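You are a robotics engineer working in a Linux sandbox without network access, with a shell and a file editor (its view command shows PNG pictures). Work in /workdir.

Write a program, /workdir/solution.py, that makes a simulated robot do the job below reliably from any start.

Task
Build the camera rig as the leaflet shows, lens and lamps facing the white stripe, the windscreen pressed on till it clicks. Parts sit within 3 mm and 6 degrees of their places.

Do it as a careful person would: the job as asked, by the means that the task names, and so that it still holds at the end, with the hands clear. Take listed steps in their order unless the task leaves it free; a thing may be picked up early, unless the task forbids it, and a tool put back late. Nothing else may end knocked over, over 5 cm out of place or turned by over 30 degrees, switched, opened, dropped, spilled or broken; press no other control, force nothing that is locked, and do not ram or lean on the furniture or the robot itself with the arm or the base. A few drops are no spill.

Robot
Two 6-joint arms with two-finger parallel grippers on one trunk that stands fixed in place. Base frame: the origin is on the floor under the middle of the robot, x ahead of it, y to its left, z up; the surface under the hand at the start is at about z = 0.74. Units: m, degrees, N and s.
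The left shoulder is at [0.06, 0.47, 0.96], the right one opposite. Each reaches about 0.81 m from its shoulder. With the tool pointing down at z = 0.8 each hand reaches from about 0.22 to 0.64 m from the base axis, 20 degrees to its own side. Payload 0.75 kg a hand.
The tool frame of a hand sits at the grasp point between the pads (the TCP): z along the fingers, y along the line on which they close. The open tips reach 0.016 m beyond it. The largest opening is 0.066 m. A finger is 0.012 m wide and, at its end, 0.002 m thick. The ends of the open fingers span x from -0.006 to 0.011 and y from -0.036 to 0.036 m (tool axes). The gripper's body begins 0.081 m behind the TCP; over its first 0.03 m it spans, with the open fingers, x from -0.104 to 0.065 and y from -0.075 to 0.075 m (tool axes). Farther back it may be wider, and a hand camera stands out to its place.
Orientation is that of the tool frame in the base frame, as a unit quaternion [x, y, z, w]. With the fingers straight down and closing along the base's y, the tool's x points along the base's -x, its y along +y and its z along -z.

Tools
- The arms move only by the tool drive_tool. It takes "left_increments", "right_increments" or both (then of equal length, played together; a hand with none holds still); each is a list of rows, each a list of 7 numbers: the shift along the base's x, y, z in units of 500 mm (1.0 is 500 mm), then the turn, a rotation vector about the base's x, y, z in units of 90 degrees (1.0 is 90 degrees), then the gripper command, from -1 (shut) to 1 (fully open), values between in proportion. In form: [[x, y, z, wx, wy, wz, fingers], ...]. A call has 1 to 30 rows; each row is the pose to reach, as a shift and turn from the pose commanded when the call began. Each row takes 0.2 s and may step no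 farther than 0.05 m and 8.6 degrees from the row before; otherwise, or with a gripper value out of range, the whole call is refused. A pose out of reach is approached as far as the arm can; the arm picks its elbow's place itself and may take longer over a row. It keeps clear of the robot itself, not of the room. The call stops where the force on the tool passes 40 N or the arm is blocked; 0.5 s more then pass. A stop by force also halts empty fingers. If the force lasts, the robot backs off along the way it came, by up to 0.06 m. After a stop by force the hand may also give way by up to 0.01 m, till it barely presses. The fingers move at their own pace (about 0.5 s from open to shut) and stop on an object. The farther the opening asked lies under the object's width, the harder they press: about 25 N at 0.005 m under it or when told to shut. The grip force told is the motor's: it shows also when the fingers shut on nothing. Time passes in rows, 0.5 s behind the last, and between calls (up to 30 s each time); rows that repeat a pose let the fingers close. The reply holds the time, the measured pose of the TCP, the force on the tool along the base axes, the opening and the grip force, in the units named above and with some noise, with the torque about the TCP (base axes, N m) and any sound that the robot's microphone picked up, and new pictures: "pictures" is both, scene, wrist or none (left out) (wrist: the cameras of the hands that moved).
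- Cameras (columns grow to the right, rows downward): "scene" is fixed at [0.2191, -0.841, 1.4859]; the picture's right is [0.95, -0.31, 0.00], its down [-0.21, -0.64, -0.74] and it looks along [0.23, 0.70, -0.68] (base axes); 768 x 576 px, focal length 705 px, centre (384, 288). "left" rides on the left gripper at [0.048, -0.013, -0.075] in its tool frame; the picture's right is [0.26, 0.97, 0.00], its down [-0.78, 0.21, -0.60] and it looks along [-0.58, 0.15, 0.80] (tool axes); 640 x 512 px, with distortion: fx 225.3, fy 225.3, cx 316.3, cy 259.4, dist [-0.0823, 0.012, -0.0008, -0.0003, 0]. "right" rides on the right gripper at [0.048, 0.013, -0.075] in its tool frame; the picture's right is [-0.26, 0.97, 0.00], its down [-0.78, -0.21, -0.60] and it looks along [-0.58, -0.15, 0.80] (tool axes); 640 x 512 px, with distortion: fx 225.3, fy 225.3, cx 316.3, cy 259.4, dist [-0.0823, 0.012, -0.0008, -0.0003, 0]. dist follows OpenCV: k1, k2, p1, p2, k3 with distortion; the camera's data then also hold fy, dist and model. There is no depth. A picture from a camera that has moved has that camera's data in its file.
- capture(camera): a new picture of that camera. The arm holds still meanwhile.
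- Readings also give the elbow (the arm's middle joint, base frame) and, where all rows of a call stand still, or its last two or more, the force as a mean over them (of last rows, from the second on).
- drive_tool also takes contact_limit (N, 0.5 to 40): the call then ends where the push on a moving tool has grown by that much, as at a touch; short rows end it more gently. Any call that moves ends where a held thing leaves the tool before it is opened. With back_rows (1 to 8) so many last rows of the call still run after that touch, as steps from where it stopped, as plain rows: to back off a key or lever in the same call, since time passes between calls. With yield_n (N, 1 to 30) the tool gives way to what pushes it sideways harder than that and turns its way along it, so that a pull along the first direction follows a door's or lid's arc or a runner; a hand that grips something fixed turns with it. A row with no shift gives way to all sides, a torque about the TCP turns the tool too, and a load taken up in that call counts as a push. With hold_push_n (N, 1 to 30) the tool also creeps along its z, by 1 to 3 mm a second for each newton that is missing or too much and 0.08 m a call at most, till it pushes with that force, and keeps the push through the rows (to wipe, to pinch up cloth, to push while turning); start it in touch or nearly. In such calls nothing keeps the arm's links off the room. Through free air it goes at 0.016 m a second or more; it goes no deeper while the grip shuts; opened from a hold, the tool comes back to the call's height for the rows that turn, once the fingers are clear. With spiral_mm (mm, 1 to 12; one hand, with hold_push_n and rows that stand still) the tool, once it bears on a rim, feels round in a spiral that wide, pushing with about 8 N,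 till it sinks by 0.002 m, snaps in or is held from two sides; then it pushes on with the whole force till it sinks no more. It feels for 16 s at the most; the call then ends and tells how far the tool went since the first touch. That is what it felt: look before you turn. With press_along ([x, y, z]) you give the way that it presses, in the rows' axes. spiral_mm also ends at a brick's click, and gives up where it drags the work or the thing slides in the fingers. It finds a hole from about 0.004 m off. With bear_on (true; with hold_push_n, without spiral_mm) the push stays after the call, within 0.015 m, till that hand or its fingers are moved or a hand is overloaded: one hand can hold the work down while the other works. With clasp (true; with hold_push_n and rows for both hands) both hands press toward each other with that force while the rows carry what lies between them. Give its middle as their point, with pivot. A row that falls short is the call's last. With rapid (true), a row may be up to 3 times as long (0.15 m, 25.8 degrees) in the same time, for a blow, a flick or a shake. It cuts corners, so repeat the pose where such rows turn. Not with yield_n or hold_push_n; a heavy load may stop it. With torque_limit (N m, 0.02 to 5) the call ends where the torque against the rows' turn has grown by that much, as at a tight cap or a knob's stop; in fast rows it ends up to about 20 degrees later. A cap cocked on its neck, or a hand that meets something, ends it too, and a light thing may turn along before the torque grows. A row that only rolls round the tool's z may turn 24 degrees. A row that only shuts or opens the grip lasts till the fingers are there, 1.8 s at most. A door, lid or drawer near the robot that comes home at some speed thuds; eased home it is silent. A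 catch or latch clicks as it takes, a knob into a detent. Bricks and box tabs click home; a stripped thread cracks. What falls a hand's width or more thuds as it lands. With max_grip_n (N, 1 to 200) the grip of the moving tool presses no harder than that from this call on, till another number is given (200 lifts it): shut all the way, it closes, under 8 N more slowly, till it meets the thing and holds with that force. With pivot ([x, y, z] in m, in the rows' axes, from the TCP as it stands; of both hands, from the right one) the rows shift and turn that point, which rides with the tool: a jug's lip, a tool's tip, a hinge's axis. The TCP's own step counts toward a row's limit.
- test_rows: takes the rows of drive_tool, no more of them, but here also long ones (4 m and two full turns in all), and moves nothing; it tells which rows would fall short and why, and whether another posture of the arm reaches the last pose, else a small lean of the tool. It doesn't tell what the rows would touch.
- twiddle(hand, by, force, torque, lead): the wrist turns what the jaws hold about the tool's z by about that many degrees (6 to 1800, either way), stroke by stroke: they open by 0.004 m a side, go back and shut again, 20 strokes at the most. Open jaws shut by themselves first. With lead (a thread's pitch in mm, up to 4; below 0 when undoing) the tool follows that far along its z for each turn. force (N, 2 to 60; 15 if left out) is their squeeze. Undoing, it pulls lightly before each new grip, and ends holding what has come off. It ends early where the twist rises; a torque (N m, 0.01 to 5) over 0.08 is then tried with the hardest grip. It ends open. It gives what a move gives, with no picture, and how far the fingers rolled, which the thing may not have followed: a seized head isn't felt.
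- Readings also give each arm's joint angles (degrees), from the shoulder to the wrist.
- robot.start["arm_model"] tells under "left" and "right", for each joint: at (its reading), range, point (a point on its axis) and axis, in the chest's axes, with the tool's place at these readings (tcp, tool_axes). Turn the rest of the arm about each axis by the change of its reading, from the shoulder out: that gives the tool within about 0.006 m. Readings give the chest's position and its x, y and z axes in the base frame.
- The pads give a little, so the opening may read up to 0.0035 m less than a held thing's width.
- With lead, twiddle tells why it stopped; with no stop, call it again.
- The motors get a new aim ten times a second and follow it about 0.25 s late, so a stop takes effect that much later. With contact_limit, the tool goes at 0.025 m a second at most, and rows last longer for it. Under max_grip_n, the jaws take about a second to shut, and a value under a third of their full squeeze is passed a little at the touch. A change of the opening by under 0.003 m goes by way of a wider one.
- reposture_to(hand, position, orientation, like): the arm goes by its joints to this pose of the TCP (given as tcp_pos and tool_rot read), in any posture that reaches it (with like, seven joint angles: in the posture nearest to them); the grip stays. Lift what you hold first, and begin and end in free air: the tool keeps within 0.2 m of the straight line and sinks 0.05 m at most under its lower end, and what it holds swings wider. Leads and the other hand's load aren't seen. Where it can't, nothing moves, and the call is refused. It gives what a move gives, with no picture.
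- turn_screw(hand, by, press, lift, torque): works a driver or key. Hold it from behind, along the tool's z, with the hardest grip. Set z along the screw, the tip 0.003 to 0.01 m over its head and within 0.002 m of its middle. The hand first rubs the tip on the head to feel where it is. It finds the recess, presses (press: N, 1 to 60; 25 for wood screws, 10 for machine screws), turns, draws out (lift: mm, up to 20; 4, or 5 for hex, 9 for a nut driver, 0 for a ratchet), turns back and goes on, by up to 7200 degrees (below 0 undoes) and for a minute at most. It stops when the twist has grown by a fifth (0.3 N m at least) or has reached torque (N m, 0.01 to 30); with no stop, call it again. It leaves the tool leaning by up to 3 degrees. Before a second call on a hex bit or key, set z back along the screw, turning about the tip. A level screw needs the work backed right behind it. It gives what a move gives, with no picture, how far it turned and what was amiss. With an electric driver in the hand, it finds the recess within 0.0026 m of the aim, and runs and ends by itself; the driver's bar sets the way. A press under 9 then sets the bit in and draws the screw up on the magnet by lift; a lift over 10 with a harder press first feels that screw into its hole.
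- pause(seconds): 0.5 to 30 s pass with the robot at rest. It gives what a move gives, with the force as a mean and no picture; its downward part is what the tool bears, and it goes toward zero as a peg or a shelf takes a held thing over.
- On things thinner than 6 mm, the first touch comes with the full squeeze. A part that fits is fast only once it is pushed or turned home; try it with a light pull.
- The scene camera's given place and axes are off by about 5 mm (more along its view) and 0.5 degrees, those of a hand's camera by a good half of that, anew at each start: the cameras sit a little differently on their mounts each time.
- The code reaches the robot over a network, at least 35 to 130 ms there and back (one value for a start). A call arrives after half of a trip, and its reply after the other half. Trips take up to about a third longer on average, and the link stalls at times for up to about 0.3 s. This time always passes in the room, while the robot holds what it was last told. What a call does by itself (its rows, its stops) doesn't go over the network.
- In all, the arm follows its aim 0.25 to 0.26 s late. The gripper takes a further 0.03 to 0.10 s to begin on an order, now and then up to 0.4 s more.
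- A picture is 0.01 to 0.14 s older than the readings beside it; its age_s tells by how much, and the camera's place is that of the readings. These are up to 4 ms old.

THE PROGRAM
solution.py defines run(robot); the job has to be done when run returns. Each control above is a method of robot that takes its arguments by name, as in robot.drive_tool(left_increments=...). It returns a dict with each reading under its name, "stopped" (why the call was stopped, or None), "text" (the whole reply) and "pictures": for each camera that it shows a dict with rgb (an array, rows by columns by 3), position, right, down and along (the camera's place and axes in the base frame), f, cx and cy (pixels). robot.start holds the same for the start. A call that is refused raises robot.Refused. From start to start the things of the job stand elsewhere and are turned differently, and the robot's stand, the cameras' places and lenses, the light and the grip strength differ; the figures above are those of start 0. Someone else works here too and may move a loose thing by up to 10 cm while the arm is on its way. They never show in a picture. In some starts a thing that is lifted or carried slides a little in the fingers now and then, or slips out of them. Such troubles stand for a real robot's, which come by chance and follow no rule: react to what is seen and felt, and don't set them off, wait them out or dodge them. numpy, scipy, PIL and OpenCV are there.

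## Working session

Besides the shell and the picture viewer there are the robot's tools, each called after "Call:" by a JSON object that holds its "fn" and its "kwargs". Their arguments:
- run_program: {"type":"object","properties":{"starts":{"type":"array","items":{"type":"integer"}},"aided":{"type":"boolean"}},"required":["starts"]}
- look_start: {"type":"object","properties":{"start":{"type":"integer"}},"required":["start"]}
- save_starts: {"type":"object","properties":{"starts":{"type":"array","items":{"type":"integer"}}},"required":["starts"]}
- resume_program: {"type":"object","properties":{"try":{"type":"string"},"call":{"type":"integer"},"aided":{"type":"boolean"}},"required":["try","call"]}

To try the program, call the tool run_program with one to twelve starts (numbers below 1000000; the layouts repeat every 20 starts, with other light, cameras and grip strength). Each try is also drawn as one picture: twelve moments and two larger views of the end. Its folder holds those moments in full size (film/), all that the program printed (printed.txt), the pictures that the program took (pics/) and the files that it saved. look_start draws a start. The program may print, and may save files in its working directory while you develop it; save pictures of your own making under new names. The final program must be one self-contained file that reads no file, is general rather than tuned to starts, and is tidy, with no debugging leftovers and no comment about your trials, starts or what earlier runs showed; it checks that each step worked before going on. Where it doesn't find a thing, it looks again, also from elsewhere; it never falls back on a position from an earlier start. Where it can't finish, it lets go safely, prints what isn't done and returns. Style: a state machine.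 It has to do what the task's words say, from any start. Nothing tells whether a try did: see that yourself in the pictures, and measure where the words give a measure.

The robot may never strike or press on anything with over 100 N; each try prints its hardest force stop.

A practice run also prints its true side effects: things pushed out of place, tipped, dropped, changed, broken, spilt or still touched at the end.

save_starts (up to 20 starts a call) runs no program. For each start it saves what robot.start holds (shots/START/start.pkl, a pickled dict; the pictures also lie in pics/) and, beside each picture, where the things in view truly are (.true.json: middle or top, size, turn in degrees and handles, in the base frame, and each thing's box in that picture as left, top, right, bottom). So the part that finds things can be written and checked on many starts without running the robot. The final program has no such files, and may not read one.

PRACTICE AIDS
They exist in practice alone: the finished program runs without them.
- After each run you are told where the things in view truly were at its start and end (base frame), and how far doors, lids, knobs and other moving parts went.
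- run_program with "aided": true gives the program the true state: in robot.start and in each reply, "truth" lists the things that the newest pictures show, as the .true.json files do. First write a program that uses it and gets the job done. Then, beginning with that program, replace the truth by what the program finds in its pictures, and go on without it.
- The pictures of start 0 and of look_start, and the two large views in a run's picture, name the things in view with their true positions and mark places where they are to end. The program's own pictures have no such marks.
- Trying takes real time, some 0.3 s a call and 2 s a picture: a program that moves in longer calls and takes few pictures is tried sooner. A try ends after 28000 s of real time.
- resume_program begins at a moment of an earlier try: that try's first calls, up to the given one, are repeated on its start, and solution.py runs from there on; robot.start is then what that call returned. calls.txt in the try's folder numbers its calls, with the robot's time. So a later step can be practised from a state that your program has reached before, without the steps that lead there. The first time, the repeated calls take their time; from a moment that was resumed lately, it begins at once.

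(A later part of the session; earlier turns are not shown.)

```bash
cd /workdir && cat src/c_view.py src/d_belief.py
```

```text
# ---------------------------------------------------------------- pictures

BINS = 12           # directions of edges that are told apart
PIXEL_SIGMA = 0.45
GOOD_FIT = 0.45     # share of a thing's edges that must be met in a picture
SURE_FIT = 0.62     # the share that is asked for where a thing may lie in any way
NO_FIT = 0.3        # under this share, a thing in plain sight isn't where it was


def bin_of(normal):
    return np.round(np.arctan2(normal[..., 1], normal[..., 0]) / np.pi * BINS).astype(int) % BINS


def across(tangent):
    return unit(tangent)[..., ::-1] * [-1, 1]


def table_grid(x0, x1, y0, y1, step):
    x, y = np.meshgrid(np.arange(x0, x1, step), np.arange(y0, y1, step), indexing="ij")
    return np.stack([x, y, np.full_like(x, TABLE_Z)], -1)


class View:
    """One picture. Points are given in the camera's axes."""

    def __init__(self, picture, camera):
        self.camera, self.rgb = camera, np.asarray(picture["rgb"])
        self.f, self.centre = float(picture["f"]), (float(picture["cx"]), float(picture["cy"]))
        self.dist = [float(k) for k in picture.get("dist", np.zeros(5))]
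        self.size = self.rgb.shape[1::-1]
        self.image = cv2.GaussianBlur(np.sqrt(self.rgb.astype(np.float32) + 4) * 16, (0, 0), 0.6)
        self.sight = np.pad(np.full(np.subtract(self.size[::-1], 6), 255, np.uint8), 3)     # how far, in cm
        self.explained, self.maps = np.zeros_like(self.sight), {}
        self.shares = {}        # for each thing, the share of its edges that this picture has met

    def confirms(self, body):
        return self.shares.get(body, 0) >= GOOD_FIT

    def project(self, points):
        depth = np.maximum(points[..., 2], 1 * MM)
        x, y = points[..., 0] / depth, points[..., 1] / depth
        k1, k2, p1, p2 = self.dist[:4]
        r = x * x + y * y
        g = 1 + k1 * r + k2 * r * r + 2 * (p1 * y + p2 * x)
        return np.stack([(x * g + p2 * r) * self.f + self.centre[0], (y * g + p1 * r) * self.f + self.centre[1]], -1)

    def slopes(self, points):
        """The points' pixels, and how these move with the points."""
        uv = self.project(points[..., None, :] + np.r_[np.zeros((1, 3)), np.eye(3) * 1e-6])
        return uv[..., 0, :], np.swapaxes(uv[..., 1:, :] - uv[..., :1, :], -1, -2) / 1e-6

    def cells(self, uv):
        """Rows and columns of pixels, kept within the picture."""
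        return tuple((uv[..., i] + 0.5).clip(0, self.size[i] - 1).astype(np.int32) for i in (1, 0))

    def sees(self, points, uv=None):
        uv = self.project(points) if uv is None else uv
        return (self.sight[self.cells(uv)] > 100 * points[..., 2]) & (points[..., 2] > 20 * MM)

    def hull(self, points, border):
        """The pixels within the convex hull of points."""
        mask = np.zeros_like(self.sight)
        t = np.linspace(0, 0.5, 4)[:, None, None, None]
        points = (points[:, None] * t + points * (1 - t)).reshape(-1, 3)
        points = points[points[:, 2] > np.maximum(4 * MM, 0.3 * norm(points[:, :2]))]
        if len(points):
            hull = cv2.convexHull(self.project(points).clip(-4000, 4000).round().astype(np.int32))
            cv2.fillConvexPoly(mask, hull, 1)
            cv2.polylines(mask, [hull], True, 1, 2 * border + 1)
        return mask.view(bool)

    def cover(self, points, border, depth=None):
        """Marks the convex hull of points as hiding what lies behind it, or beyond a depth."""
        depth = points[:, 2].min() if depth is None else depth
        np.minimum(self.sight, np.uint8(np.clip(100 * depth, 0, 255)), out=self.sight, where=self.hull(points, border))

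    def match(self, uv, normal, reach):
        """Offset along each normal to the nearest clear edge, and its contrast."""
        span = np.ceil(reach) + 1.5
        steps = np.arange(-span, span + 0.1, 0.5)
        line = uv[:, None] + normal[:, None] * steps[:, None]
        grids = ((line + across(normal)[:, None] * side).astype(np.float32) for side in (-1.3, 0, 1.3))
        profile = sum(cv2.remap(self.image, grid, None, cv2.INTER_CUBIC, borderMode=cv2.BORDER_REPLICATE)
                      for grid in grids) / 3
        slope = np.sqrt(((profile[:, 2:] - profile[:, :-2]) ** 2).mean(2))
        before, at, after, steps = slope[:, :-2], slope[:, 1:-1], slope[:, 2:], steps[2:-2]
        merit = ((at >= before) & (at > after)) * np.minimum(at, 30) ** 0.7 * np.exp(-0.5 * (steps / reach / 0.6) ** 2)
        best = np.arange(len(uv)), merit.argmax(1)
        before, at, after = before[best], at[best], after[best]
        offset = steps[best[1]] + 0.25 * (before - after) / np.minimum(before - 2 * at + after, -1e-6)
        found = merit[best] > 0
        return np.where(found, offset, 0), found * at

    def edge_map(self, slack):
        """For each direction, how clear an edge lies within `slack` pixels."""
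        if 0 not in self.maps:
            self.maps[0] = self.find_edges()
        if slack not in self.maps:
            kernel = np.ones((2 * slack - 1,) * 2, np.uint8)
            self.maps[slack] = np.array([cv2.blur(cv2.dilate(layer, kernel), (slack // 2 * 2 + 3,) * 2)
                                         for layer in self.maps[0]])
            if slack == 1:
                self.maps[1] = np.minimum(self.maps[1], 127) * 2
        return self.maps[slack]

    def tone_map(self):
        """For each tone, how well each pixel has it. The bright, plain part of the table is the yardstick."""
        if "tones" not in self.maps:
            rgb = cv2.GaussianBlur(self.rgb.astype(np.float32), (0, 0), 0.8) + 6
            table = apply(inv(self.camera.place()), table_grid(0.3, 0.7, -0.45, 0.45, 0.01).reshape(-1, 3))
            table = rgb[self.cells(self.project(table[self.sees(table)]))]
            table = table if len(table) > 100 else rgb[self.sight == 255][::50]
            table = table[table.std(1) < 0.12 * table.mean(1)]
            table = np.median(table[np.argsort(table.sum(1))[int(0.6 * len(table)):]], 0)
            mixing = np.array([[1 / 3, 1 / 3, 1 / 3], [1, 0, -1], [-0.5, 1, -0.5]])
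            features = cv2.split(cv2.transform(np.log(rgb / table), mixing))
            self.maps["tones"] = np.array([
                255 * np.min([np.minimum(feature - low, high - feature) / soft + 0.5
                              for feature, (low, high), soft in zip(features, ranges, (0.3, 0.04, 0.04))], 0).clip(0, 1)
                for ranges in TONE_RANGES.values()], np.uint8)
        return self.maps["tones"]

    def find_edges(self):
        gx, gy = (cv2.Sobel(self.image, -1, i, 1 - i, scale=1 / 8) for i in (1, 0))
        xx, yy, xy = (cv2.transform(a * b, np.ones((1, 3)) / 3) for a, b in ((gx, gx), (gy, gy), (gx, gy)))
        size = np.sqrt(xx + yy)
        clear = ((size - 1) / 5).clip(0, 1) * (size / (cv2.dilate(size, np.ones((3, 3), np.uint8)) + 0.1)) ** 2
        clear = (clear * (self.sight > 0) * 255).astype(np.uint8)
        angle = (cv2.phase(xx - yy, 2 * xy) / (2 * np.pi) * 256).astype(np.uint8)
        tables = np.cos((np.arange(256) / 256 - np.arange(BINS)[:, None] / BINS) * np.pi) ** 12 * 255
        return np.array([cv2.multiply(clear, cv2.LUT(angle, table.astype(np.uint8)), scale=1 / 255)
                         for table in tables])


@dataclass
class Outline:
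    """Samples of a thing's edges, placed in a camera's axes, and the point that twists turn them about."""
    points: np.ndarray
    along: np.ndarray
    weights: np.ndarray
    pivot: np.ndarray

    def moved(self, twist):
        R = turn(twist[3:])
        return Outline((self.points - self.pivot) @ R.T + self.pivot + twist[:3], self.along @ R.T,
                       self.weights, self.pivot + twist[:3])

    def flow(self, view):
        """Pixels, the edges' normals there, and how the pixels move with a twist."""
        uv, G = view.slopes(self.points)
        normal = across((G @ self.along[..., None])[..., 0])
        return uv, normal, np.concatenate([G, np.cross((self.points - self.pivot)[:, None], G)], -1)

    def doubt(self, view, covariance):
        """By how many pixels the edges may be off."""
        _, normal, J = self.flow(view)
        J = (normal[:, None] @ J)[:, 0]
        return np.sqrt(np.percentile(((J @ covariance) * J).sum(1), 80))

    def search(self, view, covariance, rng):
        """The twist that lays the samples on edges, found by drawing from ever narrower clouds."""
        values, vectors = np.linalg.eigh(covariance)
        root = vectors * np.sqrt(values.clip(0))
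        doubt = self.doubt(view, covariance)
        some = rng.permutation(len(self.points))[:250]
        few = Outline(self.points[some], self.along[some], np.sqrt(self.weights[some]), self.pivot)
        uv, normal, J = few.flow(view)
        J, bins = (J @ root).reshape(-1, 6).T.astype(np.float32), bin_of(normal)
        best = np.zeros((1, 6))
        for slack, step in ((7, 7), (7, 7), (3, 3), (3, 3), (1, 1.5), (1, 0.8))[0 if doubt > 6 else 2 if doubt > 2 else 4:]:
            if len(best) == 1:
                draws = rng.normal(size=(int(np.clip(300 * doubt, 600, 4000)), 6)) * 1.3
            else:
                spreading = np.linalg.cholesky(np.linalg.inv(J @ J.T / len(uv) / step ** 2 + 4 * np.eye(6)))
                draws = np.repeat(best, 25, 0) + rng.normal(size=(25 * len(best), 6)) @ spreading.T * 0.6
            draws = np.r_[best, draws]
            rows, columns = view.cells(uv.astype(np.float32) + (draws.astype(np.float32) @ J).reshape(-1, *uv.shape))
            merit = view.edge_map(slack)[bins, rows, columns] @ few.weights / few.weights.sum() / 255
            best = draws[np.argsort(0.004 * (draws ** 2).sum(1) - merit)[:30]]
        return root @ best[0]

    def fit(self, view, covariance, twist, reach):
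        """Draws the samples onto the edges. Gives the twist, its information and pull, and the share that fits."""
        for reach in (reach, (reach + 1.5) / 2, 1.5):
            uv, normal, J = self.moved(twist).flow(view)
            J = (normal[:, None] @ J)[:, 0]
            offset, contrast = view.match(uv, normal, reach)
            step = np.zeros(6)
            for _ in range(4):
                inlier = 1 / (1 + ((offset - J @ step) / (0.25 + reach / 3)) ** 2) ** 2
                weighted = J.T * (inlier * ((contrast - 1.5) / 5).clip(0, 1) * self.weights / PIXEL_SIGMA ** 2)
                information, pull = weighted @ J, weighted @ offset
                step = np.linalg.solve(np.eye(6) + covariance @ information,
                                       covariance @ (pull + information @ twist)) - twist
            twist = twist + step
        met = ((contrast - 1.5) / 2.5).clip(0, 1) / (1 + (offset - J @ step) ** 2)
        return twist, information, pull - information @ step, np.average(met, weights=np.sqrt(self.weights))

    def model_error(self, view):
        """Covariance of the twist that small faults of the model and of the edges' look may feign."""
        distance, ray = norm(self.pivot), unit(self.pivot)
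        blur = 0.12 * MM + 0.15 * distance / view.f
        angle = blur / (norm(self.points - self.points.mean(0)).mean() + 1 * MM)
        error = np.diag(np.repeat([blur, angle], 3) ** 2)
        error[:3, :3] += np.outer(ray, ray) * (0.5 * angle * distance) ** 2
        return error


# ---------------------------------------------------------------- what is believed, and how surely

class Frame:
    """A pose relative to a parent frame, or to the base frame, with six error states in the filter."""

    def __init__(self, T, parent=None):
        self.T, self.parent, self.slot = T, parent, None

    def place(self):
        return self.T if self.parent is None else self.parent.place() @ self.T

    def own_lever(self):
        return lever(np.eye(3) if self.parent is None else self.parent.place()[:3, :3], self.place()[:3, 3])

    def jacobian(self, states):
        """Twist about the base frame's origin per error state."""
        J = np.zeros((6, states)) if self.parent is None else self.parent.jacobian(states)
        J[:, self.slot] = self.own_lever()
        return J

    def correct(self, error):
        self.T = nudge(self.T, error)

    def rides_on(self, frame):
        return self.parent is not None and (self.parent is frame or self.parent.rides_on(frame))


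class Body(Frame):
    """A thing in the room."""

    def __init__(self, kind, T, parent=None):
        super().__init__(T, parent)
        self.kind, self.shape = kind, SHAPES[kind]

    def middle(self):
        return apply(self.place(), self.shape.centre)


class Hand(Frame):
    """Where a hand truly is for a reading: the arm's foot, the joints' zeros, gains and sag, and some play."""

    PLAY = spread(0.8, 0.3)
    SIGMA = np.r_[PLAY, spread(2.0, 0.5), np.array([0.8, 1.0, 1.2, 2.0, 2.5, 2.0]) * DEG,
                  np.array([0, 0.1, 0.2, 0.8, 1.0, 0.5]) * DEG, np.full(6, 0.004)]
    MID_POSTURE = np.array([45, 15, 85, 0, 75, 0]) * DEG

    def __init__(self, chain, q):
        super().__init__(None)
        self.chain, self.q, self.errors = chain, q, np.zeros(len(self.SIGMA))

    def joint_error(self, q):
        zero, sag, gain = self.errors[12:].reshape(3, 6)
        return zero + sag * self.chain.weight_torque(q) + gain * (q - self.MID_POSTURE)

    def foot(self):
        shoulder = pose(p=self.chain.shoulder)
        return nudge(shoulder, self.errors[6:12]) @ inv(shoulder)

    def true_pose(self, q):
        return nudge(self.foot() @ self.chain.forward(q + self.joint_error(q)), self.errors[:6])

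    def reading_for(self, T):
        """The joint readings at which the hand is truly at T; NaN where that is out of reach."""
        q = self.chain.inverse(inv(self.foot()) @ nudge(T, -self.errors[:6]))
        return q - self.joint_error(q - self.errors[12:18])

    def place(self):
        if self.T is None:
            self.T = self.true_pose(self.q)
        return self.T

    def jacobian(self, states):
        at_tcp = lever(np.eye(3), self.place()[:3, 3])
        J = np.zeros((6, states))
        joints = at_tcp @ self.chain.jacobian(self.q)
        J[:, self.slot] = np.c_[at_tcp, lever(np.eye(3), self.chain.shoulder), joints,
                                joints * self.chain.weight_torque(self.q), joints * (self.q - self.MID_POSTURE)]
        return J

    def correct(self, error):
        self.errors, self.T = self.errors + error, None


class Belief:
    """The filter over all frames."""

    def __init__(self):
        self.frames, self.P = [], np.zeros((0, 0))

    def add(self, frame, sigma):
        frame.slot = slice(len(self.P), len(self.P) + len(sigma))
        self.frames.append(frame)
        self.P = np.pad(self.P, (0, len(sigma)))
        self.loosen(frame, sigma)
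        return frame

    def remove(self, frame):
        self.P = np.delete(np.delete(self.P, frame.slot, 0), frame.slot, 1)
        self.frames.remove(frame)
        start = 0
        for other in self.frames:
            other.slot = slice(start, start + other.slot.stop - other.slot.start)
            start = other.slot.stop

    def loosen(self, frame, sigma, R=np.eye(3)):
        """Adds doubt to a frame's pose, along the axes R of its parent."""
        root = np.diag(sigma)
        root[:6] = lever(R, np.zeros(3)) @ root[:6]
        self.P[frame.slot, frame.slot] += root @ root.T

    def reset(self, frame, T, sigma):
        """Replaces all that is known of a frame's pose."""
        frame.T, self.P[frame.slot], self.P[:, frame.slot] = T, 0, 0
        self.loosen(frame, sigma)

    def attach(self, frame, parent):
        """Lets the frame ride on another from now on, where it is."""
        J, place = frame.jacobian(len(self.P)), frame.place()
        frame.parent, frame.T = parent, place
        if parent is not None:
            J, frame.T = J - parent.jacobian(len(self.P)), inv(parent.place()) @ place
        rows = np.linalg.solve(frame.own_lever(), J)
        self.P[frame.slot] = rows @ self.P
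        self.P[:, frame.slot] = self.P @ rows.T

    def snapshot(self, frame):
        """A frame that stays where the given one is now."""
        copy = self.add(Frame(np.eye(4), frame), np.zeros(6))
        self.attach(copy, None)
        return copy

    def move_hand(self, hand, q):
        """New readings: the play is the more renewed, the farther the joints have gone."""
        kept = np.exp(-norm(q - hand.q) / 0.6)
        play = slice(hand.slot.start, hand.slot.start + 6)
        self.P[play] *= kept
        self.P[:, play] *= kept
        self.P[play, play] += np.diag(Hand.PLAY ** 2) * (1 - kept ** 2)
        hand.errors[:6] *= kept
        hand.q, hand.T = q, None

    def relative(self, frame, other, point):
        """Twist of a frame against another per error state, about a point and in the other's axes."""
        J = frame.jacobian(len(self.P)) - other.jacobian(len(self.P))
        return np.linalg.solve(lever(other.place()[:3, :3], point), J)

    def covariance(self, frame, other, point):
        A = self.relative(frame, other, point)
        return A @ self.P @ A.T

    def update(self, linearise, information, pull=np.zeros(6)):
        """Takes in a measured twist; linearise() gives what is left of it, and its Jacobian."""
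        applied = np.zeros(len(self.P))
        for _ in range(4):
            residual, A = linearise()
            K = self.P @ A.T
            blend = np.linalg.inv(np.eye(6) + information @ A @ K)
            step = K @ blend @ (pull + information @ (residual + A @ applied)) - applied
            for frame in self.frames:
                if step[frame.slot].any():
                    frame.correct(step[frame.slot])
            applied += step
            if norm((A @ step)[3:]) < 1 * DEG:
                break
        self.P -= K @ blend @ information @ K.T
        self.P = (self.P + self.P.T) / 2

    def pin(self, frame, T, sigma, R=np.eye(3)):
        """Takes in that a frame's pose is T within sigma, along the axes R of its parent."""
        A = np.zeros((6, len(self.P)))
        A[:, frame.slot] = np.eye(6)
        root = lever(R, np.zeros(3)) / sigma
        self.update(lambda: (gap(T, frame.T), A), root @ root.T)
```

```bash
cd /workdir && cat src/e_world.py src/h_arms.py
```

```text
# ---------------------------------------------------------------- the room, kept up to date from pictures

def tool_reading(reply, hand):
    return pose(Rotation.from_quat(reply[hand + "_tool_rot"]).as_matrix(), reply[hand + "_tcp_pos"])


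def joint_reading(reply, hand, chain):
    """The joint angles, sharpened by the finer reading of the tool's place."""
    q = np.delete(reply[hand + "_joint angles"], 2) * DEG
    weights = 1 / spread(0.1, 0.1)
    J, miss = chain.jacobian(q) * weights[:, None], gap(tool_reading(reply, hand), chain.forward(q)) * weights
    return q + np.linalg.solve(J.T @ J + np.eye(6) / (0.06 * DEG) ** 2, J.T @ miss)


def camera_pose(picture):
    axes = np.array([picture["right"], picture["down"], picture["along"]]).T
    return pose(Rotation.from_matrix(axes).as_matrix(), picture["position"])


class World:
    """The hands, the cameras and the things, as far as they are known."""

    def __init__(self, start):
        self.belief, self.bodies, self.rng = Belief(), [], np.random.default_rng(0)
        self.hands, self.openings, self.missed = {}, {}, set()
        self.cameras = {"scene": self.belief.add(Frame(camera_pose(start["pictures"]["scene"])), spread(7, 0.6))}
        for name, sign in zip(HANDS, (-1, 1)):
            chain = Chain(np.add(start["chest position"], start["arm_model"][name]["point"][1]), sign)
            hand = self.hands[name] = self.belief.add(Hand(chain, joint_reading(start, name, chain)), Hand.SIGMA)
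            mount = inv(chain.forward(hand.q)) @ camera_pose(start["pictures"][name])
            self.cameras[name] = self.belief.add(Frame(mount, hand), spread(2.5, 0.35))
        self.read(start)

    def read(self, reply):
        for name, hand in self.hands.items():
            self.belief.move_hand(hand, joint_reading(reply, name, hand.chain))
            self.openings[name] = reply[name + "_width"]

    def add(self, kind, T, sigma, parent=None):
        self.bodies.append(self.belief.add(Body(kind, T, parent), sigma))
        return self.bodies[-1]

    def remove(self, body):
        """Forgets a thing and all that stands on it."""
        for other in [other for other in self.bodies if other is body or other.rides_on(body)]:
            self.bodies.remove(other)
            self.belief.remove(other)
            self.missed.discard(other)

    def lacking(self, *kinds):
        """How many things of these kinds, or of all, have no known place."""
        counts = {kind: STOCK[kind] - len(self.of_kind(kind)) for kind in kinds or STOCK}
        return {kind: count for kind, count in counts.items() if count > 0}

    def of_kind(self, kind):
        return [body for body in self.bodies if body.kind == kind]

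    def view(self, name, picture, calibrate=False):
        """The picture of a camera, with the robot's own parts marked."""
        view = View(picture, self.cameras[name])
        if calibrate and name in HANDS:
            self.sight_fingers(view, name)
        to_camera = inv(view.camera.place())
        cube = box_corners(np.array([[-0.8] * 3, [0.8] * 3]))
        for other, hand in self.hands.items():
            tool = to_camera @ hand.place()
            for hull in FINGER_HULLS:
                for finger in on_fingers(hull, self.openings[other]):
                    view.cover(apply(tool, finger), 4, 0 if other == name else None)
            elbow, wrist = hand.chain.frames(hand.q)[:2]
            links = [(hand.chain.shoulder - 0.15 * UP, hand.chain.shoulder, 0.1), (hand.chain.shoulder, elbow, 0.06)]
            if other == name:
                view.sight[int(0.92 * view.size[1]):] = 0
            else:
                links.append((elbow, wrist, 0.05))
                for sphere in HAND_SPHERES:
                    view.cover(apply(tool, sphere[:3] + cube * (sphere[3] + 8 * MM)), 2)
            for a, b, radius in links:
                view.cover(apply(to_camera, np.r_[a + cube * radius, b + cube * radius]), 2)
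        return view

    def sight_fingers(self, view, name):
        """Learns from the fingers' edges how the camera sits on its hand."""
        edges = on_fingers(FINGER_EDGES * MM, self.openings[name]).reshape(-1, 2, 3)
        along = edges[:, 1] - edges[:, 0]
        points = (edges[:, None, 0] + along[:, None] * np.linspace(0.15, 0.85, 12)[:, None]).reshape(-1, 3)
        T = inv(view.camera.T)
        points, along = apply(T, points), np.repeat(unit(along), 12, 0) @ T[:3, :3].T
        self.align(view, self.hands[name], Outline(points, along, np.full(len(points), 0.2), points.mean(0)),
                   spread(0.6, 0.8), 0.6)
        view.maps.clear()

    def hidden(self, eye, points, but=()):
        """Whether other things stand between the eye and the points."""
        hidden, middle = np.zeros(len(points), bool), points.mean(0)
        sight, size = middle - eye, norm(points - middle).max()
        for body in self.bodies:
            offset = body.middle() - eye
            nearest = np.clip(offset @ sight / (sight @ sight), 0, 1)
            if body not in but and norm(offset - sight * nearest) < body.shape.radius + size * nearest:
                T = inv(body.place())
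                hidden |= body.shape.hides(apply(T, eye), apply(T, points))
        return hidden

    def outline(self, view, shape, place, but=()):
        """The edges of a shape at a place that the view should show, or None if they are too few."""
        camera = view.camera.place()
        T = inv(camera) @ place
        corners = apply(T, np.r_[shape.edges[:, 0], shape.ridges[:, 0]])
        if not view.sees(corners).any() and norm(T[:3, 3]) > 2 * shape.radius:
            return None
        points, along, weights = shape.edge_samples(inv(T)[:3, 3], 3.5 / view.f)
        keep = view.sees(apply(T, points))
        if keep.any():
            keep[keep] = ~self.hidden(camera[:3, 3], apply(place, points[keep]), but)
        if keep.sum() < 12:
            return None
        points = apply(T, points[keep])
        return Outline(points, along[keep] @ T[:3, :3].T, weights[keep], points.mean(0))

    def trial(self, view, shape, place, sigma, but=()):
        """The share of a shape's edges met at its best place near a given one, and that place. Nothing is taken in."""
        outline, doubt = self.outline(view, shape, place, but), np.diag(sigma ** 2)
        if outline is None:
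            return 0.0, place
        twist, _, _, share = outline.fit(view, doubt, outline.search(view, doubt, self.rng), 3)
        centre = view.camera.place() @ pose(p=outline.pivot)
        return share, centre @ nudge(np.eye(4), twist) @ inv(centre) @ place

    def align(self, view, frame, outline, floor=np.zeros(6), needed=GOOD_FIT, expected=None):
        """Fits an outline that rides on the frame and, if enough of it is met, takes that in. Gives the share met."""
        centre = pose(p=outline.pivot)
        anchor = inv(frame.place()) @ view.camera.place() @ centre
        error = outline.model_error(view) + np.diag(floor ** 2)
        covariance = self.belief.covariance(frame, view.camera, (frame.place() @ anchor)[:3, 3]) + error
        near = covariance if expected is None else np.diag(expected ** 2)
        doubt = outline.doubt(view, near)
        twist = outline.search(view, near, self.rng) if doubt > 1.3 else np.zeros(6)
        twist, information, pull, share = outline.fit(view, covariance, twist, np.clip(2 * doubt, 2, 3))
        if share >= needed:
            def linearise():
                place = frame.place() @ anchor
                return (gap(nudge(centre, twist), inv(view.camera.place()) @ place),
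                        self.belief.relative(frame, view.camera, place[:3, 3]))

            cap = np.linalg.inv(np.eye(6) + information @ error)
            self.belief.update(linearise, cap @ information, cap @ pull)
        return share

    def track(self, view, body, expected=None):
        """The share of the body's edges that the view confirms, or None if it isn't in sight."""
        outline = self.outline(view, body.shape, body.place(), [body])
        if outline is not None:
            view.shares[body] = self.align(view, body, outline, expected=expected)
            if view.confirms(body):
                self.missed.discard(body)
            elif view.shares[body] < NO_FIT and len(outline.points) >= 40 and body.kind != "leaflet":
                self.missed.add(body)
        return view.shares.get(body)

    def observe(self, view, doubtful=()):
        """Takes in a picture: all things as one if the camera's place is unsure, then each by itself."""
        bodies = [body for body in self.bodies if not view.confirms(body)]
        outlines = {body: self.outline(view, body.shape, body.place(), [body]) for body in bodies}
        seen = sorted((body for body in bodies if outlines[body]), key=lambda body: -len(outlines[body].points))
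        still = [body for body in seen if body not in doubtful and not body.rides_on(view.camera.parent)]
        if len(still) > 1 and len(bodies) == len(self.bodies):
            points, along, weights = (np.concatenate([getattr(outlines[body], field) for body in still])
                                      for field in ("points", "along", "weights"))
            everything = Outline(points, along, weights, points.mean(0))
            middle = apply(view.camera.place(), everything.pivot)
            if everything.doubt(view, self.belief.covariance(still[0], view.camera, middle)) > 1.3:
                self.align(view, still[0], everything, spread(1.0, 0.4), 0.38)
        for body in still + [body for body in seen if body not in still]:
            self.track(view, body)


# ---------------------------------------------------------------- moving the arms

FRICTION = np.array([0.17, 0.78, 0.36, 0.15, 0.2, 0.12]) * DEG       # by how much each joint trails its command
STIFFNESS = np.array([43.0, 280.0, 227.0, 12.0, 38.0, 10.0])          # N m per radian
SAG, SAG_AT_REST = np.array([[0, 0.19, 0, 0, 0, 0], [0, 0.4, -0.25, 0, 0, 0]]) * DEG     # per N m, and without load
TURNING_ERROR, RUNNING_ERROR = 0.12 * DEG, 0.025 * DEG              # of a joint that turns round, or goes on
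ROWS_PER_CALL = 20


class Setback(Exception):
    """A step didn't go as planned."""


def eased(chain, path):
    """The path with its last row drawn out, so that the joints don't swing past their aim."""
    twist = gap(*chain.forward(path[-2:]))
    length = norm(twist[:3]) + 0.2 * norm(twist[3:])
    shares = [0.6, 0.88] if length > 20 * MM else [0.75] if length > 7 * MM else []
    return np.r_[path[:-1], path[-2] + np.outer(shares + [1], path[-1] - path[-2])]


class Arm:
    """Turns paths of joint readings into commands that make up for the joints' friction and load."""

    def __init__(self, name, hand):
        self.name, self.hand, self.opening = name, hand, FULL_OPENING
        self.lead = np.zeros(6)     # commanded less read joint angles
        self.play = np.zeros(6)     # the part of the lead that friction takes up

    @property
    def command(self):
        return self.hand.q + self.lead

    def along(self, path, exact=True):
        """Commands for a path; on an exact path a joint that turns round first takes up its play."""
        q, load, commands = self.hand.q, self.lead - self.play, [self.command]
        for target in path:
            play = np.where(np.abs(target - q) > 0.01 * DEG, np.sign(target - q) * FRICTION, self.play)
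            if exact and np.abs(play - self.play).max() > 0.6 * DEG:
                commands.append(q + load + play)
            commands.append(target + load + play)
            q, self.play = target, play
        return eased(self.hand.chain, resample(self.hand.chain, commands, 0.9))[1:]

    def readings(self, tools):
        path = self.hand.reading_for(np.asarray(tools))
        if not (self.hand.chain.leeway(path) > -2.5 * DEG).all():
            raise Setback("out of reach")
        return path

    def line(self, goals, pace):
        """Joint readings along straight lines through poses of the tool, `pace` apart."""
        start, tools = self.hand.place(), []
        for goal in goals:
            twist = gap(goal, start)
            count = int(np.ceil(max(norm(twist[:3]) / pace, norm(twist[3:]) / (6 * DEG), 1)))
            tools += [nudge(start, twist * k / count) for k in range(1, count + 1)]
            start = goal
        return self.readings(tools)

    def fine_step(self, goal, point, ahead, sigma):
        """Readings that bring the tool near the goal most surely, judged at a point that rides with the tool.

        Joints that would have to turn round, now or for the way ahead, stay put where the others can do without.
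        """
        chain, q = self.hand.chain, self.hand.q
        wanted, further = self.readings([goal, shifted(goal, 6 * MM * ahead)]) - q
        further -= wanted
        A = chain.jacobian(q, apply(chain.forward(q), point))
        A[:3] -= np.outer(ahead, ahead) @ A[:3] * (1 - sigma[0] / sigma[2])
        A /= np.r_[[sigma[0]] * 3, sigma[3:]][:, None]
        options = []
        for free in map(np.array, itertools.product((False, True), repeat=6)):
            step = np.zeros(6)
            step[free] = np.linalg.lstsq(A[:, free], A @ wanted, rcond=None)[0]
            now = free * np.where(step * self.play > 0, RUNNING_ERROR, TURNING_ERROR)
            later = (np.where(free, step, self.play) * further < 0) * np.minimum(np.abs(further), TURNING_ERROR)
            options.append((norm(A @ (step - wanted)) ** 2 + (A ** 2).sum(0) @ (now ** 2 + later ** 2), step))
        return q + min(options, key=lambda option: option[0])[1]

    def pushing(self, force, point):
        """The lead with which the tool pushes with a force at a point that rides with it."""
        chain, q = self.hand.chain, self.hand.q
        torque = chain.jacobian(q, apply(chain.forward(q), point))[:3].T @ force
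        return torque / STIFFNESS + np.tanh(torque / (STIFFNESS * FRICTION)) * FRICTION

    def rows(self, commands):
        """The rows of a drive, raised by what the shoulder sags under the arm's weight."""
        chain, q = self.hand.chain, np.r_[[self.command], commands]
        start, *tools = chain.forward(q - SAG * chain.weight_torque(q) + SAG_AT_REST)
        units, grip = np.repeat([0.5, np.pi / 2], 3), 2 * self.opening / FULL_OPENING - 1
        return [[*(gap(T, start) / units).tolist(), float(grip)] for T in tools]


class Driver:
    """Plays commands on the robot and keeps the world's readings up to date."""

    def __init__(self, robot, world):
        self.robot, self.world = robot, world
        self.arms = {name: Arm(name, hand) for name, hand in world.hands.items()}
        self.heard_click = False

    def play(self, commands, look=False, **options):
        """Plays the commands of one arm or both; for a picture they rest a moment longer."""
        count = max(map(len, commands.values())) + look
        for first in range(0, count, ROWS_PER_CALL):
            numbers = np.arange(first, min(first + ROWS_PER_CALL, count))
            chunk = {self.arms[name]: path[numbers.clip(0, len(path) - 1)] for name, path in commands.items()}
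            reply = self.robot.drive_tool(pictures="wrist" if look and numbers[-1] == count - 1 else "none", **options,
                                          **{arm.name + "_increments": arm.rows(path) for arm, path in chunk.items()})
            self.world.read(reply)
            self.heard_click |= any(word in str(reply.get("heard")) for word in ("snap", "click"))
            for arm, path in chunk.items():
                arm.lead = path[-1] - arm.hand.q
                if reply["stopped"]:
                    arm.lead, arm.play = np.zeros((2, 6))
            if reply["stopped"]:
                raise Setback(reply["stopped"])
        return reply

    def travel(self, paths, look=False, exact=False):
        """Moves through free air, after which the lead is all friction."""
        reply = self.play({name: self.arms[name].along(path, exact) for name, path in paths.items()}, look)
        for name in paths:
            self.arms[name].lead = self.arms[name].play.copy()
        return reply

    def glide(self, name, goals, look=False, pace=15 * MM):
        """Moves along straight lines that end in free air."""
        return self.travel({name: self.arms[name].line(goals, pace)}, look, exact=True)

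    def slide(self, name, goals):
        """Moves slowly along straight lines that end in touch."""
        arm = self.arms[name]
        return self.play({name: arm.along(arm.line(goals, 8 * MM))})

    def creep(self, name, goal, point, ahead, sigma, look=False):
        arm = self.arms[name]
        before, target = arm.hand.q, arm.fine_step(goal, point, ahead, sigma)
        reply = self.play({name: arm.along([target])}, look)
        stuck = (arm.hand.q - before) * (target - before) < 0.3 * (target - before) ** 2
        arm.play -= stuck * np.sign(arm.play) * 0.08 * DEG
        return reply

    def push(self, name, force, point, look=False):
        """Pushes with a force, or relaxes the arm if that is zero."""
        arm = self.arms[name]
        lead = arm.pushing(force, point)
        arm.play = lead.clip(-FRICTION, FRICTION)
        return self.play({name: resample(arm.hand.chain, [arm.command, arm.hand.q + lead], 0.25)[1:]}, look)

    def grip(self, name, opening, look=False):
        arm = self.arms[name]
        arm.opening = min(opening, FULL_OPENING)
        return self.play({name: np.array([arm.command] * 2)}, look)
```

```bash
cd /workdir && cat src/f_finder.py; cat devhooks.py build.py after.sh
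```

```text
# ---------------------------------------------------------------- finding things

TABLE_AREA = (0.19, 0.9, -0.64, 0.64)
GRID_STEP = 5 * MM


def likeness(views, shape, places, slack):
    """How well the views show the shape at each of the places: edges times colours, from 0 to 1."""
    edges, colours, edges_seen, colours_seen = np.zeros((4, len(places)))
    middles = places[:, :3, :3] @ shape.centre + places[:, :3, 3]
    for view in views:
        to_camera = inv(view.camera.place())
        middle = apply(to_camera, middles)
        which = np.flatnonzero(view.sees(middle) | (shape.radius > 0.2 * norm(middle)))
        if not len(which):
            continue
        T = (to_camera @ places[which]).astype(np.float32)
        eye = unit(-(middle[which, None] @ T[:, :3, :3])[:, 0])
        angles = np.c_[np.arctan2(eye[:, 1], eye[:, 0]), np.arcsin(eye[:, 2].clip(-1, 1))]
        keys, index = np.unique((angles / (15 * DEG)).round().astype(int) @ [100, 1], return_inverse=True)
        templates = [shape.template((key + 50) // 100, (key + 50) % 100 - 50) for key in keys]
        points, along, tones = (np.array(field)[index] for field in zip(*templates))
        R = np.swapaxes(T[:, :3, :3], 1, 2)
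        points, along = points.astype(np.float32) @ R + T[:, None, :3, 3], along.astype(np.float32) @ R
        uv = view.project(points)
        rows, columns = view.cells(uv)
        seen = view.sees(points, uv) * np.minimum(view.f / norm(middle[which]) / 700, 1.5)[:, None]
        n = along.shape[1]
        tangent = along[..., :2] * points[:, :n, 2:] - points[:, :n, :2] * along[..., 2:]
        bins = (bin_of(tangent) + BINS // 2) % BINS
        edges[which] += (view.edge_map(slack)[bins, rows[:, :n], columns[:, :n]] * seen[:, :n]).mean(1)
        colours[which] += (view.tone_map()[tones, rows[:, n:], columns[:, n:]] * seen[:, n:]).mean(1)
        edges_seen[which] += seen[:, :n].mean(1)
        colours_seen[which] += seen[:, n:].mean(1)
    return edges / (edges_seen + 0.15) / 255 * (colours / (colours_seen + 0.05) / 255)


def tone_grid(views, tone, grid):
    """How well the views agree that the points of a grid have a tone, where no known thing explains it."""
    total, seen = np.zeros((2,) + grid.shape[:2], np.float32)
    for view in views:
        points = apply(inv(view.camera.place()), grid).astype(np.float32)
        uv = view.project(points)
        cells = view.cells(uv)
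        sees = view.sees(points, uv) & (view.explained[cells] == 0)
        total += view.tone_map()[tone][cells] * sees / 255
        seen += sees
    return total / (seen + 0.3)


def colour_hints(views, shape, rest, grid):
    """For each point of a level grid, how well the colours there and around suit the shape, and at which yaw."""
    yaws = np.linspace(0, np.pi, int(np.pi * shape.radius / (12 * MM)), endpoint=False)
    hints, half = np.ones((len(yaws),) + grid.shape[:2], np.float32), int(shape.radius / GRID_STEP) + 5
    for tone in np.unique(shape.tones):
        spots = apply(rest, shape.spots[shape.tones == tone])
        if TONES[tone] in ("white", "pale") or norm(spots.mean(0)[:2]) > 15 * MM:
            continue
        agreement = tone_grid(views, tone, grid + UP * spots[:, 2].mean())
        for layer, yaw in zip(hints, yaws):
            inside = np.zeros((2 * half + 1,) * 2, np.float32)
            corners = (spots @ rot_z(yaw).T)[:, 1::-1] / GRID_STEP + half
            cv2.fillConvexPoly(inside, cv2.convexHull(corners.round().astype(np.int32)), 1)
            around = cv2.dilate(inside, np.ones((9, 9))) - cv2.dilate(inside, np.ones((5, 5)))
            layer *= cv2.filter2D(agreement, -1, inside / inside.sum() - 0.8 * around / around.sum()).clip(0.01)
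    return hints.max(0), yaws[hints.argmax(0)]


def strongest_apart(xy, merit, distance, count):
    """Indices of the best entries that lie a distance apart."""
    chosen, merit = [], merit.copy()
    while len(chosen) < count and merit.max() > 0:
        chosen.append(merit.argmax())
        merit[norm(xy - xy[chosen[-1]]) < distance] = 0
    return chosen


def overlaps(shape, place, bodies):
    """Whether the core of the shape would lie within one of the bodies, or the other way round."""
    def within(a, place_a, b, place_b):
        core = a.centre + np.r_[np.eye(3), -np.eye(3), np.zeros((1, 3))] * (a.bounds[1] - a.centre) * 0.6
        core = apply(inv(place_b) @ place_a, core)
        return any(((core > low) & (core < high)).all(1).any() for low, high in b.boxes)

    return any(within(shape, place, body.shape, body.place()) or within(body.shape, body.place(), shape, place)
               for body in bodies if norm(body.middle() - place[:3, 3]) < body.shape.radius + 2 * shape.radius)


def narrowed(world, views, shape, clouds, reach, freedom, settle=lambda places: places):
    """The likeliest places, with their likeness, that clouds of poses of a shape's middle narrow down to."""
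    middle = pose(p=shape.centre)

    def best_of(clouds, slack):
        clouds = settle(clouds)
        merit = likeness(views, shape, clouds.reshape(-1, 4, 4) @ inv(middle), slack).reshape(clouds.shape[:2])
        return np.take_along_axis(clouds, np.argsort(-merit, 1)[:, :8, None, None], 1), merit.max(1)

    clouds, merit = best_of(clouds, 7 if shape.radius > 0.05 else 3)
    stages = ((3, 0.35 * reach, 8), (3, 0.2 * reach, 6), (1, 1.5 * MM, 5), (1, 0.7 * MM, 4))
    for slack, step, count in (stage for stage in stages for _ in range(sum(freedom) // 3)):
        clouds = clouds[strongest_apart(clouds[:, 0, :2, 3], merit + 1e-6, reach, count)]
        uprights = np.eye(3)[np.abs(clouds[:, :2, 2, :3]).argmax(-1)]
        seeds = np.concatenate([clouds, clouds[:, :2] @ pose(turn(np.pi * uprights))], 1)
        scatter = np.repeat([step, 1.5 * step / shape.radius], 3) * freedom
        drawn = nudge(np.repeat(seeds, 10, 1), world.rng.normal(size=(len(clouds), 100, 6)) * scatter)
        clouds, merit = best_of(np.concatenate([seeds, drawn], 1), slack)
    return list(zip(merit, clouds[:, 0] @ inv(middle)))


def on_table(world, views, shape, rest):
    """The likeliest places of a shape that rests on the table in a given way, with their likeness."""
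    grid = table_grid(*TABLE_AREA, GRID_STEP)
    hints, yaws = colour_hints(views, shape, rest, grid)
    hints[relief(world, grid) > TABLE_Z] = 0
    hints *= (hints > 0.15 * hints.max()) * np.where(hints >= cv2.dilate(hints, np.ones((5, 5))), 1, 0.6)
    grid, yaws, reach = grid.reshape(-1, 3), yaws.ravel(), min(0.35 * shape.radius, 25 * MM)
    peaks = strongest_apart(grid, hints.ravel(), 1.5 * reach, 12)
    if not peaks:
        return []
    scatter = world.rng.uniform(-1, 1, (len(peaks), 400 if shape.radius > 0.05 else 150, 3))
    yaws = yaws[peaks, None] + scatter[..., 2] * (0.2 if shape.radius > 0.1 else np.pi / 2)
    yaws[:, ::2] += np.pi
    clouds = pose(rot_z(yaws), grid[peaks, None] + scatter * [reach, reach, 0]) @ rest @ pose(p=shape.centre)
    return narrowed(world, views, shape, clouds, reach, (1, 1, 0, 0, 0, 1))


def relief(world, grid):
    """The height of the known things over the points of a grid on the table; nothing lies on the leaflet."""
    heights = np.full(grid.shape[:2], TABLE_Z, np.float32)
    boxes = [(apply(body.place(), box_corners(box)), body.kind) for body in world.bodies for box in body.shape.boxes]
    for corners, kind in sorted(boxes + [(box_corners(PLATFORM), "leaflet")], key=lambda box: box[0][:, 2].max()):
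        cells = ((corners - grid[0, 0]) / (grid[1, 1, 0] - grid[0, 0, 0]))[:, 1::-1].round().astype(np.int32)
        cv2.fillConvexPoly(heights, cv2.convexHull(cells), float(corners[:, 2].max() + (kind == "leaflet")))
    return heights


def new_edges(world, view):
    """How sharp the edges are that belong to no known thing, nor to the leaflet's print."""
    known, to_camera = np.zeros_like(view.sight), inv(view.camera.place())
    for outline in filter(None, (world.outline(view, body.shape, body.place(), [body]) for body in world.bodies)):
        known[view.cells(view.project(outline.points))] = 1
    for leaflet in world.of_kind("leaflet"):
        known |= view.hull(apply(to_camera @ leaflet.place(), leaflet.shape.edges[:, 0]), 4)
    detail = norm(view.image - cv2.GaussianBlur(view.image, (0, 0), 1.3))
    return ((detail - 1.5) / 3).clip(0, 1) * (cv2.dilate(known, np.ones((7, 7))) == 0) * (view.sight > 0)


def anyhow(world, views, shape, around):
    """The likeliest places of a shape that lies around a point in any way, also on other things or against them."""
    grid = table_grid(*(around[[0, 0, 1, 1]] + [-0.25, 0.25, -0.25, 0.25]), GRID_STEP / 2)
    heights, skin = relief(world, grid), np.concatenate([shape.edges[:, 0], shape.ridges[:, 0], shape.spots[::3]])
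    skin = skin - shape.centre

    def settle(middles):
        points = apply(middles, skin)
        cells = ((points - grid[0, 0])[..., :2] / (GRID_STEP / 2)).round().astype(int).clip(0, len(heights) - 1)
        room = (points[..., 2] - heights[cells[..., 0], cells[..., 1]]).min(-1)
        return shifted(middles, (room.clip(-2 * MM, 2 * MM) - room)[..., None] * UP)

    floor = np.dstack([grid[..., :2], heights])[::2, ::2][heights[::2, ::2] < TABLE_Z + 0.2]
    spots = np.concatenate([floor + UP * half for half in np.unique(np.diff(shape.bounds, axis=0) / 2)])
    hints, seen = np.zeros((2, len(spots)))
    for view in views:
        points = apply(inv(view.camera.place()), spots)
        uv, size = view.project(points), 0.4 * shape.radius * view.f / norm(around - view.camera.place()[:3, 3])
        tone = cv2.dilate(view.tone_map()[np.unique(shape.tones)].max(0), np.ones((5, 5))) / np.float32(255)
        hint = cv2.GaussianBlur(new_edges(world, view) * tone, (0, 0), size)[view.cells(uv)]
        hints += np.log(hint + 0.01) * view.sees(points, uv)
        seen += view.sees(points, uv)
    reach = min(0.5 * shape.radius, 20 * MM)
    peaks = strongest_apart(spots, np.exp(hints / seen.clip(1)) * (seen > 1), reach, 20)
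    if not peaks:
        return []
    count, rests = 1200, np.array(shape.rests())[:, :3, :3]
    turns = rot_z(world.rng.uniform(0, 2 * np.pi, count)) @ rests[np.arange(count) % len(rests)]
    turns[count // 2:] = Rotation.from_quat(world.rng.normal(size=(count // 2, 4))).as_matrix()
    clouds = pose(turns, spots[peaks, None] + world.rng.normal(size=(len(peaks), count, 3)) * 0.4 * reach)
    return narrowed(world, views, shape, clouds, reach, (1,) * 6, settle)


def mark_explained(views, bodies):
    """Marks the pixels of the known things and of the plate that the arms stand on."""
    plate = [PLATFORM * [1, 0, 1] + [[0, y, 0], [0, y + 0.122, 0]] for y in np.arange(-5, 5) * 0.122]
    boxes = [box_corners(box) for box in plate] + [apply(body.place(), box_corners(box)) for body in bodies
                                                   if body.kind != "leaflet" for box in body.shape.boxes]
    for view in views:
        to_camera = inv(view.camera.place())
        view.explained = np.any([view.hull(apply(to_camera, corners), 1) for corners in boxes], 0)


RESTING = spread(2.0, 2.0, 0.15, 0.1, 0.1, 3.0)     # doubt about a thing just found on a flat surface
LYING = spread(2.0, 2.0, 1.0, 2.0, 2.0, 3.0)
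SURE_LIKENESS = 0.3


def best_views(world, views, shape, place):
    """The views that show a shape at a place, with its outline in each; the fullest first."""
    pairs = [(view, world.outline(view, shape, place)) for view in views]
    return sorted((pair for pair in pairs if pair[1]), key=lambda pair: -len(pair[1].points))


def mean_share(world, views, shape, place):
    """The share of a shape's edges that the best views meet close to a place."""
    return np.mean([outline.fit(view, np.diag(spread(1.5, 1.5) ** 2), np.zeros(6), 3)[3]
                    for view, outline in best_views(world, views, shape, place)[:3]] or 0.0)


def adopt(world, views, kind, T, sigma=RESTING, parent=None, needed=GOOD_FIT):
    """Adds a thing to the world if the views confirm its edges. Gives the body or None."""
    place = T if parent is None else parent.place() @ T
    if mean_share(world, views, SHAPES[kind], place) < needed:
        return None
    views, body = best_views(world, views, SHAPES[kind], place)[:4], world.add(kind, T, sigma, parent)
    for view, _ in views:
        world.track(view, body)
    return body


def turned_over(world, view, body):
    """The body's place turned by half a turn, if the view shows clearly more of its edges there; else None."""
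    def evidence(place):
        share, place = world.trial(view, shape, place, spread(2.5, 2.5), [body])
        outline = world.outline(view, shape, place, [body])
        return (share - 0.35) * np.sqrt(outline.weights).sum() if outline and share >= GOOD_FIT else 0.0, place

    shape = body.shape
    centre = pose(p=[0, 0, shape.centre[2]])
    turns = [rot_z(np.pi)] if shape.symmetry == 1 else []
    if body.place()[2, 2] < 0.7:
        turns += [rot_x(np.pi), rot_y(np.pi)]
    merit, place = max((evidence(body.place() @ centre @ pose(R) @ inv(centre)) for R in turns),
                       key=lambda pair: pair[0], default=(0, None))
    return place if merit > 0 and merit > 1.15 * evidence(body.place())[0] else None


def find(world, views, wanted, rests=slice(0, 1)):
    """Looks on the table for up to the wanted number of each kind, and adds what it finds to the world."""
    mark_explained(views, world.bodies)
    shapes = {kind: SHAPES["plan" if kind == "leaflet" else kind] for kind in wanted}
    offers = [(merit, kind, place) for kind, shape in shapes.items() for rest in shape.rests()[rests]
              for merit, place in on_table(world, views, shape, rest)]
    found = []
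    for merit, kind, place in sorted(offers, key=lambda offer: -offer[0]):
        if merit > SURE_LIKENESS and world.lacking(kind) and not overlaps(shapes[kind], place, world.bodies):
            found.append(adopt(world, views, kind, place, RESTING if place[2, 2] > 0.9 else LYING))
    return any(found)


def find_fallen(world, views, kind, around):
    """Looks around a point for a thing that has fallen, and adds it to the world."""
    shape = SHAPES[kind]
    offers = [(mean_share(world, views, shape, place), merit, place)
              for merit, place in anyhow(world, views, shape, around) if merit > SURE_LIKENESS]
    for share, _, place in sorted(offers, key=lambda offer: -offer[0] ** 2 * offer[1]):
        if share > SURE_FIT and world.lacking(kind):
            adopt(world, views, kind, place, spread(2.0, 3.0))


def find_base(world, view):
    """Finds the base in one picture whose camera's place is only roughly known."""
    shape, camera, offers = SHAPES["base"], view.camera.place(), []
    for _, rough in sorted(on_table(world, [view], shape, shape.rests()[0]), key=lambda offer: -offer[0])[:3]:
        for place in (rough, rough @ pose(rot_z(np.pi))):
            for _ in range(2):
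                place = world.trial(view, shape, place, spread(8.0, 3.0))[1]
            if view.sees(apply(inv(camera) @ place, shape.spots)).mean() > 0.55:
                offers.append((likeness([view], shape, place[None], 1)[0], place))
    merit, place = max(offers, key=lambda offer: offer[0], default=(0, None))
    if merit > 0.45:
        base = world.add("base", place, spread(30.0, 10.0))
        world.track(view, base, spread(1.0, 0.3))
        world.belief.pin(base, resting(base, TABLE_Z), np.where(RESTING < 0.2 * np.repeat([MM, DEG], 3), RESTING, 1))


def resting(body, level):
    """The body's place, set flat on a level in the nearest of its ways to lie."""
    place = body.place()
    up = place[2, :3] * [0, 0, 1] if body.shape.symmetry == 0 and abs(place[2, 2]) > 0.7 else place[2, :3]
    if body.shape.symmetry or abs(up[2]) > 0.7:
        up = np.where(np.abs(up) == np.abs(up).max(), np.sign(up), 0)
        depth = (box_corners(np.array(body.shape.bounds)) @ up).min()
    else:
        up, depth = unit(up * [1, 1, 0]), body.shape.bounds[0][0]
    R = turn(np.cross(place[:3, :3] @ up, UP)) @ place[:3, :3]
    R = turn(np.cross(R @ up, UP)) @ R
    return pose(R, np.r_[(body.middle() - R @ body.shape.centre)[:2], level - depth])


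def registered(views):
    """The views whose camera's place has been checked against a known thing."""
    return [view for view in views if any(map(view.confirms, view.shares))]


def find_in_racks(world, views):
    for rack in world.of_kind("left rack") + world.of_kind("right rack"):
        for kind, foot in RACK_STOCK[rack.kind]:
            seat = pose(p=np.array(foot) * MM)
            if world.lacking(kind) and not overlaps(SHAPES[kind], rack.place() @ seat, world.of_kind(kind)):
                adopt(world, views, kind, seat, spread(0.7, 1.5), rack)


def take_stock(world, views):
    """Adds what is missing of the set, the large things first."""
    def observe():
        for view in views:
            world.observe(view)

    for view in views:
        if world.lacking("base"):
            find_base(world, view)
    observe()
    for group in (("left rack", "right rack"), ("leaflet",), ("camera", "lamp"), ("riser", "windscreen", "battery"),
                  ("holder", "microphone", "remote"), ("pole", "filter", "drive")):
        find_in_racks(world, registered(views))
        if world.lacking(*group) and find(world, registered(views), world.lacking(*group)):
            observe()
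        if world.lacking(*group) and group[0] not in ("leaflet", "left rack"):
            find(world, registered(views), world.lacking(*group), slice(1, None))
import pickle, time, traceback
U = np.repeat([1e3, 1 / DEG], 3)
class Logged:
    def __init__(self, robot):
        self._r = robot; self.Refused = robot.Refused; self.start = robot.start; self.log = []; self.count = {}; self._t = time.time()
        self.n = 0; self.clock = 0
        self._add('start', {}, robot.start)
    def _add(self, name, kw, r):
        d = dict(r); d['pictures'] = {}
        for c, p in (r.get('pictures') or {}).items():
            d['pictures'][c] = {k: v for k, v in p.items() if k != 'rgb'}
            d['pictures'][c]['n'] = self.count[c] = self.count.get(c, -1) + 1
            p['n'] = self.count[c]
        self.clock = r.get('clock', self.clock)
        self.log.append(dict(call=name, kw=kw, reply=d, t=time.time() - self._t))
    def __getattr__(self, name):
        def f(**kw):
            self.n += 1
            try: r = getattr(self._r, name)(**kw)
            except self.Refused as e:
                self.log.append(dict(call=name, kw=kw, refused=str(e))); raise
            self._add(name, kw, r); return r
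        return f
def f1(v): return ' '.join('%.1f' % x for x in v)
STOP_AFTER = None; MAX_CLOCK = 1500; TRACE = []
def hook(job, robot):
    def note(*a): TRACE.append('%d %.0f ' % (robot.n, robot.clock) + ' '.join(map(str, a)))
    for st in State:
        n = st.name.lower()
        if hasattr(job, n):
            def wrapped(f=getattr(job, n), n=n):
                if robot.clock > MAX_CLOCK or STOP_AFTER in job.built and n == 'choose': return State.DONE
                try: r = f()
                except Setback as e: note('SETBACK', n, e); raise
                if n == 'choose' and job.part: note('==', job.step.name, job.part.kind, job.way.hand, 'cost %.1f' % job.way.cost, 'seats' if job.way.seats else 'stop', 'lean %.0f>%.0f' % tuple(np.arccos(-(T @ job.way.tool)[2, 2]) / DEG for T in (job.part.place(), job.way.target)), 'w %.0f' % (job.way.width * 1e3))
                else: note(n, '->', r.name)
                return r
            setattr(job, n, wrapped)
    def status():
        if job.part is None or job.part not in job.world.bodies or not job.way: return ''
        if job.holding and job.way.seats and norm(job.miss()[:3]) < .1: return 'miss ' + f1(job.miss() * U)
        if job.holding: return 'inhand ' + f1(gap(job.part.T, inv(job.way.tool)) * U)
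        if job.step and job.part.parent is job.built.get(job.step.host, 0): return 'seat ' + f1(job.miss() * U)
        return 'tool ' + f1(gap(inv(job.part.place() @ job.way.tool) @ job.hand.place(), np.eye(4)) * U)
    play = job.driver.play
    def played(commands, look=False, **kw):
        import sys
        try: r = play(commands, look, **kw)
        finally: robot.log[-1]['lead'] = {n: (a.lead.copy(), a.play.copy()) for n, a in job.driver.arms.items()}
        snd = ['sound ' + r['heard']] if r.get('heard') else []
        note(' ', sys._getframe(1).f_code.co_name, max(map(len, commands.values())), status(), '| F', f1(r[job.name + '_ft_force']), 'w %.1f' % (r[job.name + '_width'] * 1e3), *snd)
        return r
    job.driver.play = played
    see = job.see
    def seen(reply, *a, **kw):
        v = see(reply, *a, **kw)
        note('    see', job.name[0] + str(reply['pictures'][job.name].get('n')), status(), '|', ' '.join('%s%d' % (b.kind[:3], 100 * s) for b, s in v.shares.items() if b is job.part or s < .4 or job.step and b is job.built.get(job.step.host)))
        if ON_SEE: ON_SEE(job, v, robot)
        return v
    job.see = seen
ON_SEE = None
def run(robot):
    robot = Logged(robot)
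    job = Job(robot); hook(job, robot)
    try: job.run()
    except Exception: print(traceback.format_exc()[-900:])
    finally:
        print('clock %.0f calls %d real %.0f cpu %.0f' % (robot.clock, robot.n, time.time() - robot._t, time.process_time()), dict((k.name if k else k, v) for k, v in job.setbacks.items()))
        pickle.dump(robot.log, open('log.pkl', 'wb')); open('trace.txt', 'w').write('\n'.join(TRACE) + '\n')
    return job
"""build.py [dev] : concatenates src/*.py into lib.py (importable) and solution.py"""
import glob,sys
def source(): return ''.join(open(f).read() for f in sorted(glob.glob('/workdir/src/[a-z]_*.py')))
if __name__=='__main__':
    s=source(); open('/workdir/lib.py','w').write(s)
    if len(sys.argv)>1:
        if sys.argv[1]=='dev': s+='\n\n'+open('/workdir/devhooks.py').read()+'\n'+'\n'.join(sys.argv[2:])+'\n'
        open('/workdir/solution.py','w').write(s)
#!/bin/bash
# after.sh : copies solution.py into the newest run's folders and prints their compact traces
cd /workdir; n=$(ls runs | sort | tail -1 | cut -c1-3)
for d in runs/${n}_*; do [ -f $d/prog.py ] || cp solution.py $d/prog.py; echo "## $d"; [ "$1" = q ] || python tr.py $(basename $d); done
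```

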